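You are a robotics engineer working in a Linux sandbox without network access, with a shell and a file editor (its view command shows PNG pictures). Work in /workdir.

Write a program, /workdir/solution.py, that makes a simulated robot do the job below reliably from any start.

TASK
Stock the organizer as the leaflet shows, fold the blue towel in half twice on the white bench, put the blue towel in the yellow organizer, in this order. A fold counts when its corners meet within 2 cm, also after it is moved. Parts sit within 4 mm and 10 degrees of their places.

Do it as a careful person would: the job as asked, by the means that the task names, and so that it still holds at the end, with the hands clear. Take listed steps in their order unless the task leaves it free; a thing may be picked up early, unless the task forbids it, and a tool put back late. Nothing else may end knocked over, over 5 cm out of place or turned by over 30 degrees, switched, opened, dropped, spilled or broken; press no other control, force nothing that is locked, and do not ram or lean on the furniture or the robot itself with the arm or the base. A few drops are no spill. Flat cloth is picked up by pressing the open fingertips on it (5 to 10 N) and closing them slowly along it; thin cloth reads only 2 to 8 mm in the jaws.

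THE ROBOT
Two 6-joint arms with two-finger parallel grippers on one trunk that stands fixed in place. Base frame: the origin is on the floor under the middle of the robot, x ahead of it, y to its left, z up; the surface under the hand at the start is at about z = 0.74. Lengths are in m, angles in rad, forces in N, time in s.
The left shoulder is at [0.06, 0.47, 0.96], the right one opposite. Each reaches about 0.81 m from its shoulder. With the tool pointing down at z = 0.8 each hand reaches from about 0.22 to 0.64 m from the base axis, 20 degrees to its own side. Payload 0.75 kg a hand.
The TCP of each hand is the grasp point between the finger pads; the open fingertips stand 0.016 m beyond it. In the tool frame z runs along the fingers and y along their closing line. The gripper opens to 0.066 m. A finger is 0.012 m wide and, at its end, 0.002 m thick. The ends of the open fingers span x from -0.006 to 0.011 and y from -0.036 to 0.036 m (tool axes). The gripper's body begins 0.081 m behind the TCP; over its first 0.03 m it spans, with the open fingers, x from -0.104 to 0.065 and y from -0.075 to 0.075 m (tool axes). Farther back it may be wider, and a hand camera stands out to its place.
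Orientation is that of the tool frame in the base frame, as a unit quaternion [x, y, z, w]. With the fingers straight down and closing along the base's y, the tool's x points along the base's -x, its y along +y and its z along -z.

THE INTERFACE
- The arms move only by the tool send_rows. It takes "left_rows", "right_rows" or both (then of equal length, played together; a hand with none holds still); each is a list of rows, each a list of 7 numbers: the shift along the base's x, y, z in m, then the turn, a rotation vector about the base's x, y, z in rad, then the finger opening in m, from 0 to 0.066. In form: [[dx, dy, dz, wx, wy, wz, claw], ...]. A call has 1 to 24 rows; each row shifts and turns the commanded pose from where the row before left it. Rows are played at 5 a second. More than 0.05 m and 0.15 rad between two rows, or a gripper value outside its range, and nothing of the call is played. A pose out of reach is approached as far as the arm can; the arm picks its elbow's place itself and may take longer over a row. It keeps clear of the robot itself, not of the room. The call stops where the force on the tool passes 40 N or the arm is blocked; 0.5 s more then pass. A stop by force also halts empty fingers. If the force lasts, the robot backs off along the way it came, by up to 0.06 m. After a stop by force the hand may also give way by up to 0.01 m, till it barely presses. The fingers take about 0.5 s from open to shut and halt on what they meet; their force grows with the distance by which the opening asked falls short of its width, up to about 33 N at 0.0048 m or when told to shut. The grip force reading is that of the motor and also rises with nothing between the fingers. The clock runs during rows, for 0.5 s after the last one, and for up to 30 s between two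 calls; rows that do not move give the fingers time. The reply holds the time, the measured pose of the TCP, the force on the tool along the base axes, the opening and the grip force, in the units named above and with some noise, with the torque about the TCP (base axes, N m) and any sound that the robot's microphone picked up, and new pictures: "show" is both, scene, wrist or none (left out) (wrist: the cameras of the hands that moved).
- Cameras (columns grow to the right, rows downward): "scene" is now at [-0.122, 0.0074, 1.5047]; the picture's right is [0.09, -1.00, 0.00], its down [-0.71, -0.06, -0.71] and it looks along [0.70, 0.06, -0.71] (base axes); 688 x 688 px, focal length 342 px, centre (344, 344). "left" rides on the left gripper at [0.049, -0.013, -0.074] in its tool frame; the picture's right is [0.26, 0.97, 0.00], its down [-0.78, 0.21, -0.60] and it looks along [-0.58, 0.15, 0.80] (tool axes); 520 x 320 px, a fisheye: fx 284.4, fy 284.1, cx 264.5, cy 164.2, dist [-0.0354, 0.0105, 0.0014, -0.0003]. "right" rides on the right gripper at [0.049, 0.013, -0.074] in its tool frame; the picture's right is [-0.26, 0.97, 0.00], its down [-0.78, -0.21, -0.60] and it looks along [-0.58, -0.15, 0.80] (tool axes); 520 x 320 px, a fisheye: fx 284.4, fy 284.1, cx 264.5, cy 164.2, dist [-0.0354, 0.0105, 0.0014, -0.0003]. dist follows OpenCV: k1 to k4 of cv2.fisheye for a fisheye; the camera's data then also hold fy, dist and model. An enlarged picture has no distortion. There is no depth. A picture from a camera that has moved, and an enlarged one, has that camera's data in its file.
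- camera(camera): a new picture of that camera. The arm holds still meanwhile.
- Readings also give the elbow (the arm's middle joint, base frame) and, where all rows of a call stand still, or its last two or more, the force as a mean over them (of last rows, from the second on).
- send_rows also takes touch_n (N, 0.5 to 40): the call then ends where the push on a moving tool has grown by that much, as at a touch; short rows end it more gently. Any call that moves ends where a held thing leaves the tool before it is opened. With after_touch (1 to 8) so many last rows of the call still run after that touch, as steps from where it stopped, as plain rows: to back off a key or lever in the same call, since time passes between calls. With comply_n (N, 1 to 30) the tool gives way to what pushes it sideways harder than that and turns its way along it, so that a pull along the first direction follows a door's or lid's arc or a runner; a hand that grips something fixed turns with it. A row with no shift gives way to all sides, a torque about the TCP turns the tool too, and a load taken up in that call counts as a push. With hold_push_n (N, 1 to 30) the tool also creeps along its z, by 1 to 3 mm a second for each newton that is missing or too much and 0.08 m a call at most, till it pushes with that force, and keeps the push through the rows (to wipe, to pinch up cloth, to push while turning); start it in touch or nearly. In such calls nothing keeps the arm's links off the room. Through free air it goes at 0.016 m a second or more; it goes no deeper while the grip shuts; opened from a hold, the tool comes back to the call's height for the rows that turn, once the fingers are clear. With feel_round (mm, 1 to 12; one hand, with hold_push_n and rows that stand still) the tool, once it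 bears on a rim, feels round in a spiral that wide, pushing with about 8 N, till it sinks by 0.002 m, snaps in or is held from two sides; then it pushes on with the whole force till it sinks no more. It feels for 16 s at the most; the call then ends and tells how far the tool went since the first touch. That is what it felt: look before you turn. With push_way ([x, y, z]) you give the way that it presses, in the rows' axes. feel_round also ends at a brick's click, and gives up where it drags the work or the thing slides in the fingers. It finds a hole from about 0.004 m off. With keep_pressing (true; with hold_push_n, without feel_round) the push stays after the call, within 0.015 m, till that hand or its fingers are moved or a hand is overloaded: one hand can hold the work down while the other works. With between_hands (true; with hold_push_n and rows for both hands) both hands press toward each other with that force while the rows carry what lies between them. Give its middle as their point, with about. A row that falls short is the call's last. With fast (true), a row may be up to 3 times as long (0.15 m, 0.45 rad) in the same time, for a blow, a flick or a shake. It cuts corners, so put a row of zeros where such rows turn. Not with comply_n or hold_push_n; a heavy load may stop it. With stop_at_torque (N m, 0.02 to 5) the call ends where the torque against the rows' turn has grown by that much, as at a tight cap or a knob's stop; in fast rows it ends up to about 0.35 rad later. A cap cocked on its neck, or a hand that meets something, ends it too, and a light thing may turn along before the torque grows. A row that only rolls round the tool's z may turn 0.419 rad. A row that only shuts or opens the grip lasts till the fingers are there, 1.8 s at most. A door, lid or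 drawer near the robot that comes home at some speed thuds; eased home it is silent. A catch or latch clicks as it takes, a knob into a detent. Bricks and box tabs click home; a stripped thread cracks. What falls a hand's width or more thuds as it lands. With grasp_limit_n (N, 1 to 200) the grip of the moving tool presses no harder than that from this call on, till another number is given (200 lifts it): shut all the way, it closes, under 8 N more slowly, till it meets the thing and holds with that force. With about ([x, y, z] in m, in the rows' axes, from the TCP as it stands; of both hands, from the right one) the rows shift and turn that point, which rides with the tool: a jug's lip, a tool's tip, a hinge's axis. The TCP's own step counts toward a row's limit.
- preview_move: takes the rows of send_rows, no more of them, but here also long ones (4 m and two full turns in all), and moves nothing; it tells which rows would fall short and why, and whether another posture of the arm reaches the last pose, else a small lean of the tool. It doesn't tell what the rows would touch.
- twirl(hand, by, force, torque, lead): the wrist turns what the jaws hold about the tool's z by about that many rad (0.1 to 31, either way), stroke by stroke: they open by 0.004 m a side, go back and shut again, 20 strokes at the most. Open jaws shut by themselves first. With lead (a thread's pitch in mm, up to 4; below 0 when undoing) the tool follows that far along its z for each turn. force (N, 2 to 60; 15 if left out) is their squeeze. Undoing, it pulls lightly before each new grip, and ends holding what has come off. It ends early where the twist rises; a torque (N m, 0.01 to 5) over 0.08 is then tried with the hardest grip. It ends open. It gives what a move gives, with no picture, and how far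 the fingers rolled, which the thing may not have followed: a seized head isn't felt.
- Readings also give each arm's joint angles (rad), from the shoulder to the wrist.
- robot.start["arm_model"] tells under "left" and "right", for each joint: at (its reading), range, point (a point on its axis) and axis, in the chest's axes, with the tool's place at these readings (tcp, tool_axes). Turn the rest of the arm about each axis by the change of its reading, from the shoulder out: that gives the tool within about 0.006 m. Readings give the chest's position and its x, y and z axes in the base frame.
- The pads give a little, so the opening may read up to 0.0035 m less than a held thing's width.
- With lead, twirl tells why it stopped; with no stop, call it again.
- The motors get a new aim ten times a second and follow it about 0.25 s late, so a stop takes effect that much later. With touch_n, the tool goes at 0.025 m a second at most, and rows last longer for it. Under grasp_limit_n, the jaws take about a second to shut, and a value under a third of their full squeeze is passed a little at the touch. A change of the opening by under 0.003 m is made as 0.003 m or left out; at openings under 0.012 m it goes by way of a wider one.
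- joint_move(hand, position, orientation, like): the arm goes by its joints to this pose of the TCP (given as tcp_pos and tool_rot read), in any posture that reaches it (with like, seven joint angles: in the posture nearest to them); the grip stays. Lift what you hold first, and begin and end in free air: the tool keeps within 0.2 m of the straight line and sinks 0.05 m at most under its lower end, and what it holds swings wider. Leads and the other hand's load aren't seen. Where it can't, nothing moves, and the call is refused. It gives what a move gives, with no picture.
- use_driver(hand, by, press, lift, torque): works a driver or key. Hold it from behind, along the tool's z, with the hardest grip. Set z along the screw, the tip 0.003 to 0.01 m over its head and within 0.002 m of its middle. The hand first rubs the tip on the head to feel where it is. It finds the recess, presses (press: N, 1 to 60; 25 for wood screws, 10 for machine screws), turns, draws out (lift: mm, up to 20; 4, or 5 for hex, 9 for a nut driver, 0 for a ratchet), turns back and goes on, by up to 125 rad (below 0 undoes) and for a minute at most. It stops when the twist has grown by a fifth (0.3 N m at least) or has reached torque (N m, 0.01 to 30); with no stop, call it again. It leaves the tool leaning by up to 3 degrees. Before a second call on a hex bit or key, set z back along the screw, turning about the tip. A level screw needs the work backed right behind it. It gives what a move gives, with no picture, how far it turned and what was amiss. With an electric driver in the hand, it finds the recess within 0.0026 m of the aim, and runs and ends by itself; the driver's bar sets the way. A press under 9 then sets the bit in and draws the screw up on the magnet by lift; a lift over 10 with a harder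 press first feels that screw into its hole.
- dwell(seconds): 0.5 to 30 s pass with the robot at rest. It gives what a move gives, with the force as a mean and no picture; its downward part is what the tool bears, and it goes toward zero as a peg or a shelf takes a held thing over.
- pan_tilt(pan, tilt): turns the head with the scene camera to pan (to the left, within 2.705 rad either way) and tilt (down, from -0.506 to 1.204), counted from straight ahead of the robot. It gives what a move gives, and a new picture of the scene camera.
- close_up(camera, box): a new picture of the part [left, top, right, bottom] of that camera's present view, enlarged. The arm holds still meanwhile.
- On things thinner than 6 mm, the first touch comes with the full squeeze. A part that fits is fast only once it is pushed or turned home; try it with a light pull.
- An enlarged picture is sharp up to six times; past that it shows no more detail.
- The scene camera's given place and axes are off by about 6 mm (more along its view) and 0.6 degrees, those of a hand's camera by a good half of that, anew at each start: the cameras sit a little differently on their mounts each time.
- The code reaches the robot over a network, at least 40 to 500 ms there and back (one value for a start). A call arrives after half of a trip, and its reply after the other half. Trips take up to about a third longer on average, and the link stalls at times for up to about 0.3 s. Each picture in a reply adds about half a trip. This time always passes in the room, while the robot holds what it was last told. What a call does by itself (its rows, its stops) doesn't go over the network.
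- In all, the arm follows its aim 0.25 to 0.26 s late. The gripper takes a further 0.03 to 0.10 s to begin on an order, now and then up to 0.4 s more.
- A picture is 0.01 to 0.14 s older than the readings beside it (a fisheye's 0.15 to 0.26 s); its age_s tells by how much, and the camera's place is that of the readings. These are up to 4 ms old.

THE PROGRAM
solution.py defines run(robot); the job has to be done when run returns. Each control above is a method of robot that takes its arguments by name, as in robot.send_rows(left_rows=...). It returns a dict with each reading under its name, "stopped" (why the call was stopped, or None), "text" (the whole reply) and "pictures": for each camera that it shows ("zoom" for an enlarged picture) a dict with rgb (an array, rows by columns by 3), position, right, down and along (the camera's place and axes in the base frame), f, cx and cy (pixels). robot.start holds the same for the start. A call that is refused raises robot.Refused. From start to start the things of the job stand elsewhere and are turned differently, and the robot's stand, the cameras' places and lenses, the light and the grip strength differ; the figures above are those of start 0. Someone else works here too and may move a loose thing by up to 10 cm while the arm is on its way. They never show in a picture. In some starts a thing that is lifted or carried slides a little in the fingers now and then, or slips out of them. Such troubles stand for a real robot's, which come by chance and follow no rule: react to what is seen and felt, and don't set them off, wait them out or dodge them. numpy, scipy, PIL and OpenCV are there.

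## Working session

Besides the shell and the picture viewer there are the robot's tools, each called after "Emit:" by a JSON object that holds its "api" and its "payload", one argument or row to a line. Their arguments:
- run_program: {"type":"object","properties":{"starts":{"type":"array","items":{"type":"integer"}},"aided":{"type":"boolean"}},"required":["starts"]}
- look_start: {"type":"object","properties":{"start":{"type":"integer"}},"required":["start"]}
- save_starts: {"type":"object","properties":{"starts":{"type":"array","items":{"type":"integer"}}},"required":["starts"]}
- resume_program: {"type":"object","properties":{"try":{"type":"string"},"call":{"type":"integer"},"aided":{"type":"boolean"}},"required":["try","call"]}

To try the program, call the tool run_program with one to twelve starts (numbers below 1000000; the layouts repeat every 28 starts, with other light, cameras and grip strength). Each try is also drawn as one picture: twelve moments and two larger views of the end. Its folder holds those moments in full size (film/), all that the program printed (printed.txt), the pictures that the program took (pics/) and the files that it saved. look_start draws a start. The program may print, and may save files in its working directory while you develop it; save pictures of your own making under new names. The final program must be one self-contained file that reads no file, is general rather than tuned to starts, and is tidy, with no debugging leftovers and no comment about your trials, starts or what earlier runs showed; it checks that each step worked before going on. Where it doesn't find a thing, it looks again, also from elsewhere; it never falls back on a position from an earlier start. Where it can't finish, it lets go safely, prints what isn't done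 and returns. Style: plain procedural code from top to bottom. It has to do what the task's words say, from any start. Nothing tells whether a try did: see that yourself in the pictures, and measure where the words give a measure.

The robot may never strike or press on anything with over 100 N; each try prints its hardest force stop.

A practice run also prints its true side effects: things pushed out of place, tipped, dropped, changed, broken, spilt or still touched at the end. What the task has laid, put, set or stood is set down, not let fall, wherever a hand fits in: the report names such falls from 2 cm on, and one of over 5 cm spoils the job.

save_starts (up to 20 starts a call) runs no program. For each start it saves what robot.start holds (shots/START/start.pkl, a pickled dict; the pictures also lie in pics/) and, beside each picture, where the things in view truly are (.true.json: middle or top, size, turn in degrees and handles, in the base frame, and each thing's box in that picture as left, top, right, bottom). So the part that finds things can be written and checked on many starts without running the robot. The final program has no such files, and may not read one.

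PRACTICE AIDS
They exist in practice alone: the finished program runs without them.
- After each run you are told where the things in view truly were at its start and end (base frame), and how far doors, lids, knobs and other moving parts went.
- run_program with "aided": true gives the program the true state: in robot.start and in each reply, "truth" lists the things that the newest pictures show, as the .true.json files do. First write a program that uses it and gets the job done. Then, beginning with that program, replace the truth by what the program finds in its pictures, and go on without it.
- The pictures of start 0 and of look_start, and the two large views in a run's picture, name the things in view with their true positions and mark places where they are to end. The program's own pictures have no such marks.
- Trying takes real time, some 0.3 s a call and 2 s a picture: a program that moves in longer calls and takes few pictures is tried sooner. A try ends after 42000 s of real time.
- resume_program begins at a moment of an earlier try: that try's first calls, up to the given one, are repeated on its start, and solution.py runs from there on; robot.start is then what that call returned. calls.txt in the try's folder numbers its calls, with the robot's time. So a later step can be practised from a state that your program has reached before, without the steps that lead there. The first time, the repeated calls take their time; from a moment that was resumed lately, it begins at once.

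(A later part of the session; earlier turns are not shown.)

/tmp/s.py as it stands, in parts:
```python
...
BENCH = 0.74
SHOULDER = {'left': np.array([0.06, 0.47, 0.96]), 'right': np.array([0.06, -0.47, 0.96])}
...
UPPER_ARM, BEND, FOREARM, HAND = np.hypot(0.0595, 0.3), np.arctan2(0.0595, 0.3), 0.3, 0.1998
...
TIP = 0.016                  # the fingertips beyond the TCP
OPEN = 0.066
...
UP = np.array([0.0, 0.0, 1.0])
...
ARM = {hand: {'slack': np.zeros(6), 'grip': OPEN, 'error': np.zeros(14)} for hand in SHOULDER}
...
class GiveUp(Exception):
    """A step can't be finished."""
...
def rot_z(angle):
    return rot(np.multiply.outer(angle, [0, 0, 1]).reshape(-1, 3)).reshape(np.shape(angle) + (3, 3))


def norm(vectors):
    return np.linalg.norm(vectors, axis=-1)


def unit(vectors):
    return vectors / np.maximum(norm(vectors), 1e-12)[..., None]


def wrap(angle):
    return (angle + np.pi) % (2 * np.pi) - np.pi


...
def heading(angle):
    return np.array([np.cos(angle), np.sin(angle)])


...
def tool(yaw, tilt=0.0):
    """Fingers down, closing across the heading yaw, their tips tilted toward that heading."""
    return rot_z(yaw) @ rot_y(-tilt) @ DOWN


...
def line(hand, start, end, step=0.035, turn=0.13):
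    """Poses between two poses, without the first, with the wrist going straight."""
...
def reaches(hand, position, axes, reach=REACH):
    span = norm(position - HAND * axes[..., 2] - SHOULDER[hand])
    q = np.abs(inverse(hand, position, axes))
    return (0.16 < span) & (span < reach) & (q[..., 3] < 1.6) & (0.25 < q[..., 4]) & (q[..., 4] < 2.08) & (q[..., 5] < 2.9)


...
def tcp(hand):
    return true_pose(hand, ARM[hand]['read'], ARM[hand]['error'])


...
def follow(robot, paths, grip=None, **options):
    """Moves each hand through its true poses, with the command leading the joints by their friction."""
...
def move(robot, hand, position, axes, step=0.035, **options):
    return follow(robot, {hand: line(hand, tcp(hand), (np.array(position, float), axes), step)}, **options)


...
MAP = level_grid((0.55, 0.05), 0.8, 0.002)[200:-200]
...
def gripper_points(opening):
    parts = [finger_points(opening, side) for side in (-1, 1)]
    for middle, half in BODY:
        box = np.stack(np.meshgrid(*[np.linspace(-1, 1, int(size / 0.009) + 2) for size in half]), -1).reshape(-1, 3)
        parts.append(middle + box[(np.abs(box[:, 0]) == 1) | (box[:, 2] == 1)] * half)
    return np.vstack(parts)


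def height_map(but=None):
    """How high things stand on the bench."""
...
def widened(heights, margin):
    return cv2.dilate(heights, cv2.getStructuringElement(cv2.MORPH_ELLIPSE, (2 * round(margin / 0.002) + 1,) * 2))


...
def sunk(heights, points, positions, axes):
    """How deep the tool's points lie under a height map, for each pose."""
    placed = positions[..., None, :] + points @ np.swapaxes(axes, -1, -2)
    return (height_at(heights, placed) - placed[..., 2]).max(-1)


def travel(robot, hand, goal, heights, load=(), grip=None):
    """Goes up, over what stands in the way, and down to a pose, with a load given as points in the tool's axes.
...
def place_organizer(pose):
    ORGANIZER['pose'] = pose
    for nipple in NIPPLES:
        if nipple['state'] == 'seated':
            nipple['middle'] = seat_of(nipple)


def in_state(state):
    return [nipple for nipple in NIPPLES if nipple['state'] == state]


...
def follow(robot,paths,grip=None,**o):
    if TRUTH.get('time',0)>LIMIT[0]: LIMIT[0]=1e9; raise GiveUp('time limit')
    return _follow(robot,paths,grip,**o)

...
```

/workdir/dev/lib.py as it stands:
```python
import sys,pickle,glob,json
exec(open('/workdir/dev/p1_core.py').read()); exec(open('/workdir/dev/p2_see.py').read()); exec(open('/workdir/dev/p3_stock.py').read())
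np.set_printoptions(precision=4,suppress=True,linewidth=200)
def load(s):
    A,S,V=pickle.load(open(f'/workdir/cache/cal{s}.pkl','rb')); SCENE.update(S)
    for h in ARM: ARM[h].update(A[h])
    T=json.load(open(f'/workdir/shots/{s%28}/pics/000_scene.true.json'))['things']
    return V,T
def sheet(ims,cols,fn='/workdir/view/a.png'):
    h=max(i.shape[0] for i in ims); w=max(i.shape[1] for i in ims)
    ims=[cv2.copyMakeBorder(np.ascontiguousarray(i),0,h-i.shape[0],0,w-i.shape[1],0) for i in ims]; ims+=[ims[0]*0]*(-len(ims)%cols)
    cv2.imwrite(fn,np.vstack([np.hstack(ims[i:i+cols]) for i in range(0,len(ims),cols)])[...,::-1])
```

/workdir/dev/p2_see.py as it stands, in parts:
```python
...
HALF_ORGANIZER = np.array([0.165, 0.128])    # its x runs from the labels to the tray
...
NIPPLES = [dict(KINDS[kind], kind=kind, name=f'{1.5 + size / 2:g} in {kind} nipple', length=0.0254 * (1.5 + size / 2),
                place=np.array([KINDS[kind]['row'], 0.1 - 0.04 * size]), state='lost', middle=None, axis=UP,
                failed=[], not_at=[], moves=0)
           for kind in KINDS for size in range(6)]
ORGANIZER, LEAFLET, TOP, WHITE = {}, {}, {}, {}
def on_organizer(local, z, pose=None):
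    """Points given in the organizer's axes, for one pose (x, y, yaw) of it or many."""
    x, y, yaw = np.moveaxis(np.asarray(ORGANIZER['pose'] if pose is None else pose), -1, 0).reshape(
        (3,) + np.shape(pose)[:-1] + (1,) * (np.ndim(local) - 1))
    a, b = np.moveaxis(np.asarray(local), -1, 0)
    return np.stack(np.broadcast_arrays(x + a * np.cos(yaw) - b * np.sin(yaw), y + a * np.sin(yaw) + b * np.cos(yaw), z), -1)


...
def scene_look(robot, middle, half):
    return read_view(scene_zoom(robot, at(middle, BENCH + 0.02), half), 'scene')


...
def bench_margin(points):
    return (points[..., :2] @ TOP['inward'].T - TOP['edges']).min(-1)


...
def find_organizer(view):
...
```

```bash
cd /workdir; cp dev/p4_towel.py dev/old/p4_towel_v2.py; git -C /workdir status >/dev/null 2>&1; rm dev/p4_towel.py; cat > dev/p4_slide.py <<'E'


# ---------------------------------------------------------------- making room on the bench

ASIDE = {'left': (np.array([0.3, 0.6, 0.93]), tool(0.3)), 'right': (np.array([0.27, -0.47, 0.97]), tool(0.3))}
EASY_REACH = 0.56            # a more stretched arm reads its own friction as a high force
SPIN = 0.028                 # pushed this far (m) beside its centre of mass, the organizer turns by 1 rad per m


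def cross(a, b):
    return a[..., 0] * b[..., 1] - a[..., 1] * b[..., 0]


def low_tip(axes):
    """The lowest point of the fingertips, in the tool's axes."""
    return np.stack(np.broadcast_arrays(0.002 + 0.006 * np.clip(-axes[..., 2, 0] / 0.1, -1, 1), 0, TIP), -1)


def strain(hand, positions, axes):
    return np.maximum(norm(positions - HAND * axes[..., 2] - SHOULDER[hand]) - EASY_REACH, 0)


def stand_aside(robot):
    """Takes the empty hands out of the scene camera's view of the bench's middle."""
    for _ in range(2):
        paths = {}
        for hand in ARM:
            position, axes = tcp(hand)
            if norm(position - ASIDE[hand][0]) > 0.04 and 'tip' not in ARM[hand]:
                clear = position + max(0.92 - position[2], 0) * (UP - 0.5 * axes[:, 2] * [1, 1, 0]), axes
                paths[hand] = line(hand, (position, axes), clear, 0.048) + line(hand, clear, ASIDE[hand], 0.048)
        if paths:
            follow(robot, paths)


def leaflet_gap(points):
    behind, aside = np.moveaxis((points[..., :2] - LEAFLET['pose'][:2]) @ rot_z(LEAFLET['pose'][2])[:2, :2], -1, 0)
    return np.maximum(-behind, np.abs(aside) - 0.21)


def organizer_corners(poses=None):
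    return on_organizer(HALF_ORGANIZER * [[1, 1], [-1, -1], [1, -1], [-1, 1]], BENCH, poses)[..., :2]


def organizer_weight():
    """The organizer's centre of mass, in its own axes."""
    seated = in_state('seated')
    masses = np.array([0.5] + [140 * nipple['radius'] * nipple['length'] for nipple in seated])
    return masses @ ([(-0.035, 0)] + [nipple['place'] for nipple in seated]) / masses.sum()


def possible_pushes():
    """Pushes with the open fingertips on each side of the organizer. Yields their poses and the organizer's along them."""
    weight, gone = organizer_weight(), np.arange(0, 0.42, 0.003)
    for side in np.arange(4) * np.pi / 2:
        normal, across = heading(side), heading(side + np.pi / 2)
        half = HALF_ORGANIZER @ np.abs(across) - 0.042
        for place in np.r_[np.linspace(-half, half, 9), weight @ across + np.array([-0.012, 0, 0.012])]:
            yaws = ORGANIZER['pose'][2] + gone * (weight @ across - place) / SPIN
            centres = on_organizer(weight, 0)[:2] + 0.003 * (np.cumsum(heading(yaws + side), 1).T - heading(yaws[0] + side))
            poses = np.column_stack([centres - rot_z(yaws)[:, :2, :2] @ weight, yaws])
            touches = on_organizer(place * across - HALF_ORGANIZER * normal, BENCH + 0.006, poses)
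            steps = np.unique(np.searchsorted(np.cumsum(norm(np.diff(touches, axis=0))), np.arange(0, 0.4, 0.014))[:-1])
            for lean in (0.5, 0.8):
                axes = tool(yaws[steps] + side, lean)
                yield touches[steps] - np.einsum('nij,nj->ni', axes, low_tip(axes)), axes, poses[steps]


def best_push(cost):
    """The hand and the path of the push that lowers a cost of the organizer's pose the most, or None."""
    corners, heights = organizer_corners(), widened(height_map(), 0.004)
    room = min(leaflet_gap(corners).min() - 0.003, 0.02), min(bench_margin(corners).min() - 0.003, -0.02)
    best = (cost(ORGANIZER['pose'][None])[0] - 0.01, None)
    for positions, axes, poses in possible_pushes():
        corners, start = organizer_corners(poses), positions[0] - 0.022 * unit(axes[0, :, 2] * [1, 1, 0])
        free = (leaflet_gap(corners).min(1) > room[0]) & (bench_margin(corners).min(1) > room[1])
        crowded = max(sunk(heights, gripper_points(OPEN), start, axes[0]), 0)
        for hand in ARM:
            fine = np.cumprod(free & reaches(hand, positions, axes) & reaches(hand, start, axes[0])) > 0
            costs = cost(poses) + 0.3 * (strain(hand, positions, axes) + crowded) + 10 * ~fine
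            if costs.min() < best[0] and leaflet_gap(start - 0.15 * axes[0, :, 2]) > 0.06:
                best = (costs.min(), (hand, [(start, axes[0])] + list(zip(positions, axes))[:np.argmin(costs) + 1], poses[np.argmin(costs)]))
    return best[1]


def find_organizer_again(robot, near):
    stand_aside(robot)
    for half in (0.3, 0.45):
        pose = find_organizer(scene_look(robot, near, half))
        if pose is not None:
            return place_organizer(pose)
    raise GiveUp('the organizer is not to be seen')


def slide_organizer(robot, cost, enough, tries):
    """Pushes the organizer till the cost of its pose is low enough. Returns the poses that it was pushed from."""
    left_behind = []
    for _ in range(tries):
        push = best_push(cost) if cost(ORGANIZER['pose'][None])[0] > enough else None
        if push is None:
            break
        hand, path, expected = push
        if travel(robot, hand, path[0], height_map(), grip=OPEN):
            left_behind.append(ORGANIZER['pose'])
            follow(robot, {hand: path[1:]})
            log('  pushed', hand, mm(tcp(hand)[0] - path[0][0]), mm(tcp(hand)[0] - path[-1][0]), ARM[hand]['force'])
            position, axes = tcp(hand)
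            move(robot, hand, position - 0.025 * axes[:, 2], axes)
        before = ORGANIZER['pose']  #dev
        find_organizer_again(robot, (ORGANIZER['pose'][:2] + expected[:2]) / 2)
        log('  slid', mm(ORGANIZER['pose'] - before), 'of', mm(expected - before), 'now', ORGANIZER['pose'], 'left', mm(organizer_corners()[:, 1].max()))
    return left_behind


def make_room(robot):
    """Slides the organizer to the right, so that both hands reach the free part of the bench. Returns the way back."""
    def cost(poses):
        in_the_way = np.maximum(organizer_corners(poses)[..., 1].max(1) + 0.09, 0)
        return in_the_way * (1 + np.abs(wrap(4 * poses[:, 2])) / 3)

    return slide_organizer(robot, cost, 0.025, 5)[::-1]


def slide_back(robot, way_back):
    """Slides the organizer back through these poses. Tells whether it ends near the last."""
    for goal in way_back:
        def cost(poses):
            return norm(poses[:, :2] - goal[:2]) + 0.12 * np.abs(wrap(poses[:, 2] - goal[2]))

        slide_organizer(robot, cost, 0.025, 4 if goal is way_back[-1] else 1)
    return not way_back or cost(ORGANIZER['pose'][None])[0] < 0.05
E
cat > dev/t_push.py <<'E'
exec(open('/workdir/dev/lib.py').read()); exec(open('/workdir/dev/p4_slide.py').read())
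import time
def log(*a): pass
def mm(v): return (np.asarray(v)*1e3).round().astype(int).tolist()
L=pickle.load(open('/workdir/cache/layouts.pkl','rb'))
def simulate(path,mu,feet,shift):
    w=organizer_weight()+shift; pose=ORGANIZER['pose']; c=on_organizer(w,0)[:2]; th=pose[2]; v=np.zeros(2); om=0.; m=1.9; I=m*0.011
    F=feet*HALF_ORGANIZER*[[1,1],[1,-1],[-1,1],[-1,-1]]+(1-feet)*w-w; N=np.linalg.pinv(np.vstack([np.ones(4),F.T]))@[m*9.8,0,0]
    P=np.array([[p+a@(low_tip(a)+[0,s*.033,0]) for s in(-1,1)] for p,a in path])[...,:2]; dt=.002
    for k in range(len(P)-1):
        fv=(P[k+1]-P[k])/.2
        for i in range(100):
            R=np.array([[np.cos(th),-np.sin(th)],[np.sin(th),np.cos(th)]]); r=F@R.T; u=v+om*r[:,::-1]*[-1,1]; f=-.4*N[:,None]*u/np.maximum(norm(u),.012)[:,None]; tot=f.sum(0); tq=cross(r,f).sum()
            for j in (0,1):
                p=P[k,j]+fv[j]*i*dt; loc=(p-c)@R+w; d=HALF_ORGANIZER-np.abs(loc)
                if d.min()>0:
                    a=np.argmin(d); n=-R[:,a]*np.sign(loc[a]); t=R[:,1-a]; rel=(fv[j]-v-om*(p-c)[::-1]*[-1,1])@t; fn=1500*d[a]; g=fn*(n+mu*t*np.clip(rel/.012,-1,1)); tot=tot+g; tq+=cross(p-c,g)
            v=v+dt*tot/m; om+=dt*tq/I; c=c+dt*v; th+=dt*om
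    return np.r_[c-rot_z(th)[:2,:2]@w,th]
def slide_organizer(robot,cost,enough,tries):
    left=[]
    for _ in range(tries):
        push=best_push(cost) if cost(ORGANIZER['pose'][None])[0]>enough else None
        if push is None: break
        left.append(ORGANIZER['pose']); place_organizer(simulate(push[1],*robot)); OUT.append(push[0][0]+'%d'%len(push[1])); MIN.append((leaflet_gap(organizer_corners()).min(),bench_margin(organizer_corners()).min()))
    return left
for s in map(int,sys.argv[1].split(',')):
  for par in ((.15,1,np.zeros(2)),(.4,.6,np.array([.015,0]))):
    l=L[s]; fn=f'/workdir/runs/025_start{s}/top00.pkl'
    LEAFLET['pose']=pickle.load(open(fn,'rb'))['leaf']['pose'] if glob.glob(fn) else np.array([l['n']+.44,-.12,-.05])
    TOP.update(inward=np.array([heading(0),heading(np.pi/2),heading(-np.pi/2)]),edges=np.array([l['n']-.008,l['left']-1.28,-l['left']]),towel=np.zeros(MAP.shape[:2],bool))
    for n in NIPPLES: n.update(state='seated',axis=UP)
    place_organizer(l['org'].copy()); OUT=[]; MIN=[]; t0=time.time()
    back=make_room(par); le=organizer_corners()[:,1].max(); OUT.append('| left %d pose %s |'%(le*1e3,ORGANIZER['pose'].round(2))); ok=slide_back(par,back)
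    print(s,'%.0f'%np.degrees(l['org'][2]),*OUT,ok,mm(ORGANIZER['pose']-l['org']),'min',mm(np.min(MIN,0)),'%.0fs'%(time.time()-t0))
E
python3 dev/t_push.py 0,3,5,6,7,9,13,19,20,21,23
```

```text
0 9 l19 | left -82 pose [ 0.48 -0.22 -0.05] | r19 True [-4, 0, 0] min [98, 28] 2s
0 9 l19 | left -83 pose [ 0.48 -0.22 -0.03] | r19 True [-2, 0, 0] min [98, 30] 2s
3 -7 l21 | left -94 pose [ 0.43 -0.23 -0.03] | r21 True [2, 0, -1] min [71, 19] 2s
3 -7 l21 | left -88 pose [ 0.44 -0.22  0.03] | r21 True [8, -4, -37] min [59, 27] 2s
5 3 l27 | left -90 pose [ 0.48 -0.24 -0.11] | r27 True [-2, -1, 0] min [40, 44] 2s
5 3 l27 | left -93 pose [ 0.48 -0.23 -0.08] | r27 True [0, -1, -1] min [38, 50] 2s
6 94 l19 | left -30 pose [ 0.57 -0.22  1.78] | r19 True [3, 3, -5] min [22, 61] 2s
6 94 l19 | left -27 pose [ 0.57 -0.22  1.8 ] | r19 True [4, 4, 0] min [17, 61] 2s
7 31 l9 l9 l9 | left -76 pose [ 0.57 -0.22  0.08] | r9 r8 r7 True [15, 6, -205] min [17, 34] 5s
7 31 l9 l14 l4 | left -81 pose [ 0.56 -0.23  0.11] | r15 r7 True [3, 5, -210] min [20, 22] 4s
9 72 l23 r9 | left -93 pose [ 0.51 -0.3   1.98] | r8 r21 True [22, -7, -50] min [20, -19] 4s
9 72 l23 r10 | left -79 pose [ 0.55 -0.29  2.2 ] | r4 False [-5, -275, 921] min [25, -2] 4s
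13 6 l21 l5 | left -88 pose [ 0.58 -0.24  0.17] | r5 r21 True [3, 0, -3] min [19, 28] 3s
13 6 l21 | left -54 pose [ 0.58 -0.21  0.15] | r21 True [19, -9, -104] min [20, 54] 3s
19 21 l11 l10 | left -98 pose [ 0.49 -0.23  0.03] | r10 r11 True [-4, 3, 16] min [26, 15] 3s
19 21 l11 l12 r5 | left -97 pose [ 0.5  -0.26  0.2 ] | False [32, -231, -165] min [6, 52] 4s
20 -18 l17 | left -93 pose [ 0.5  -0.22 -0.01] | r16 True [2, -12, 12] min [25, 36] 2s
20 -18 l17 r6 | left -90 pose [ 0.53 -0.25  0.22] | r6 r16 r5 True [38, -10, 13] min [-19, 35] 4s
21 3 l22 | left -70 pose [ 0.57 -0.21  0.05] | r22 True [0, 1, 0] min [48, 32] 2s
21 3 l22 l6 | left -74 pose [ 0.58 -0.24  0.23] | r5 r22 True [8, -9, 16] min [14, 26] 3s
23 81 l19 | left -90 pose [ 0.49 -0.28  1.83] | r18 True [7, 1, -23] min [28, 75] 2s
23 81 l19 | left -76 pose [ 0.5  -0.28  1.93] | r18 r6 l6 True [39, -20, 45] min [-59, 78] 4s
```

```bash
cd /workdir; python3 - <<'E'
s=open('dev/p4_slide.py').read()
s=s.replace("""        free = (leaflet_gap(corners).min(1) > room[0]) & (bench_margin(corners).min(1) > room[1])
""","""        doubt = 0.04 * np.abs(poses[:, 2] - poses[0, 2])
        free = (leaflet_gap(corners).min(1) > room[0] + doubt) & (bench_margin(corners).min(1) > room[1] + doubt)
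""")
s=s.replace("costs = cost(poses) + 0.3 *","costs = cost(poses) + doubt + 0.3 *")
s=s.replace("min(bench_margin(corners).min() - 0.003, -0.02)","min(bench_margin(corners).min() - 0.003, -0.03)")
s=s.replace("return in_the_way * (1 + np.abs(wrap(4 * poses[:, 2])) / 3)","return in_the_way * (1 + np.abs(wrap(4 * poses[:, 2])) / 4)")
s=s.replace("slide_organizer(robot, cost, 0.025, 5)[::-1]","slide_organizer(robot, cost, 0.05, 5)[::-1]")
s=s.replace("best = (cost(ORGANIZER['pose'][None])[0] - 0.01, None)","best = (0.8 * cost(ORGANIZER['pose'][None])[0] - 0.005, None)")
open('dev/p4_slide.py','w').write(s)
s=open('dev/t_push.py').read()
s=s.replace("OUT.append(push[0][0]+'%d'%len(push[1]))","OUT.append(push[0][0]+'%d(%d)'%(len(push[1]),organizer_corners()[:,1].max()*1e3))")
open('dev/t_push.py','w').write(s)
E
python3 dev/t_push.py 0,6,7,9,13,15,19,20,21,23,25,26
```

```text
0 9 l19(-82) | left -82 pose [ 0.48 -0.22 -0.05] | r19(177) True [-4, 0, 0] min [98, 28] 2s
0 9 l19(-83) | left -83 pose [ 0.48 -0.22 -0.03] | r19(178) True [-2, 0, 0] min [98, 30] 2s
6 94 l18(-21) | left -21 pose [ 0.56 -0.21  1.74] | r18(188) True [2, 4, -4] min [32, 61] 2s
6 94 l18(-19) | left -19 pose [ 0.57 -0.21  1.76] | r18(181) True [10, 1, -34] min [27, 63] 2sTraceback (most recent call last):
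  File "/workdir/dev/t_push.py", line 35, in <module>
    print(s,'%.0f'%np.degrees(l['org'][2]),*OUT,ok,mm(ORGANIZER['pose']-l['org']),'min',mm(np.min(MIN,0)),'%.0fs'%(time.time()-t0))
                                                                                           ~~~~~~^^^^^^^
    return _wrapreduction(a, np.minimum, 'min', axis, None, out,
                          keepdims=keepdims, initial=initial, where=where)
    return ufunc.reduce(obj, axis, dtype, out, **passkwargs)
           ~~~~~~~~~~~~^^^^^^^^^^^^^^^^^^^^^^^^^^^^^^^^^^^^^
ValueError: zero-size array to reduction operation minimum which has no identity
```

```bash
cd /workdir; python3 - <<'E'
s=open('dev/p4_slide.py').read()
s=s.replace("best = (0.8 * cost(ORGANIZER['pose'][None])[0] - 0.005, None)","best = (cost(ORGANIZER['pose'][None])[0] - 0.012, None)")
s=s.replace("return in_the_way * (1 + np.abs(wrap(4 * poses[:, 2])) / 4)","return in_the_way * (1 + np.abs(wrap(4 * poses[:, 2])) / 3)")
s=s.replace("doubt = 0.04 *","doubt = 0.025 *")
s=s.replace("min(leaflet_gap(corners).min() - 0.003, 0.02)","min(leaflet_gap(corners).min() - 0.005, 0.015)")
open('dev/p4_slide.py','w').write(s)
s=open('dev/t_push.py').read()
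s=s.replace("MIN=[]","MIN=[(1,1)]")
open('dev/t_push.py','w').write(s)
E
python3 dev/t_push.py 4,6,7,9,13,15,19,20,21,23,25,26
```

```text
4 13 l10(-79) | left -79 pose [ 0.48 -0.23  0.13] | r10(46) True [-3, 0, 2] min [23, 21] 2s
4 13 l10(-77) | left -77 pose [ 0.48 -0.23  0.14] | r10(46) True [-2, 0, 1] min [21, 23] 2s
6 94 l19(-30) | left -30 pose [ 0.57 -0.22  1.78] | r19(187) True [3, 3, -5] min [22, 61] 2s
6 94 l19(-27) | left -27 pose [ 0.57 -0.22  1.8 ] | r19(188) True [4, 4, 0] min [17, 61] 2s
7 31 l9(139) l8(45) l11(-74) | left -74 pose [ 0.57 -0.22  0.09] | r11(45) r7(133) r6(195) True [9, 3, -163] min [17, 26] 5s
7 31 l9(136) l12(-32) l8(-72) | left -72 pose [ 0.55 -0.22  0.15] | r7(-46) r13(142) r5(190) True [0, -4, -146] min [26, 15] 4s
9 72 l23(-47) r8(-88) | left -88 pose [ 0.51 -0.29  1.96] | r7(-53) r21(187) True [13, -11, -22] min [31, -17] 3s
9 72 l23(-30) r9(-82) | left -82 pose [ 0.55 -0.29  2.15] | r8(-42) r19(176) True [16, -7, 159] min [43, 5] 4s
13 6 l21(-66) | left -66 pose [ 0.58 -0.21  0.1 ] | r21(194) True [0, 0, 0] min [31, 25] 2s
13 6 l21(-54) | left -54 pose [ 0.58 -0.21  0.15] | r21(194) True [4, 1, -2] min [20, 28] 2s
15 15 l13(-34) l7(-100) | left -100 pose [ 0.49 -0.23 -0.03] | r7(-34) r13(152) True [-4, 0, 1] min [34, 27] 3s
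15 15 l13(-29) l7(-97) | left -97 pose [ 0.49 -0.23 -0.03] | r7(-27) r14(168) l4(150) True [0, -12, 88] min [25, 2] 4s
19 21 l11(9) l10(-98) | left -98 pose [ 0.49 -0.23  0.03] | r10(10) r10(143) True [1, -8, -23] min [26, 22] 3s
19 21 l11(18) l10(-92) | left -92 pose [ 0.48 -0.23 -0.05] | r10(20) r12(147) True [-6, -11, 46] min [30, 10] 3s
20 -18 l17(-93) | left -93 pose [ 0.5  -0.22 -0.01] | r16(97) True [2, -12, 12] min [25, 36] 2s
20 -18 l17(-51) | left -51 pose [ 0.52 -0.21  0.17] | r15(83) True [7, -25, 18] min [20, 35] 3s
21 3 l22(-70) | left -70 pose [ 0.57 -0.21  0.05] | r22(206) True [0, 1, 0] min [48, 32] 2s
21 3 l22(-58) | left -58 pose [ 0.57 -0.2   0.1 ] | r22(205) True [2, 0, 0] min [36, 35] 2s
23 81 l19(-90) | left -90 pose [ 0.49 -0.28  1.83] | r18(98) True [7, 1, -23] min [28, 75] 2s
23 81 l19(-76) | left -76 pose [ 0.5  -0.28  1.93] | r17(75) r7(106) True [42, 11, -7] min [-46, 78] 3s
25 -11 l10(-95) | left -95 pose [ 0.52 -0.23 -0.03] | r10(12) True [4, -1, -4] min [28, 50] 2s
25 -11 l10(-81) | left -81 pose [ 0.53 -0.22  0.06] | r9(0) True [11, -12, 4] min [20, 58] 2s
26 17 l11(-21) l7(-87) | left -87 pose [ 0.49 -0.22 -0.01] | r7(-21) r11(136) True [-5, 3, 14] min [30, 22] 3s
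26 17 l11(-8) l8(-89) | left -89 pose [ 0.48 -0.23 -0.06] | r8(-6) r12(134) True [-10, -9, 104] min [25, 12] 4s
```

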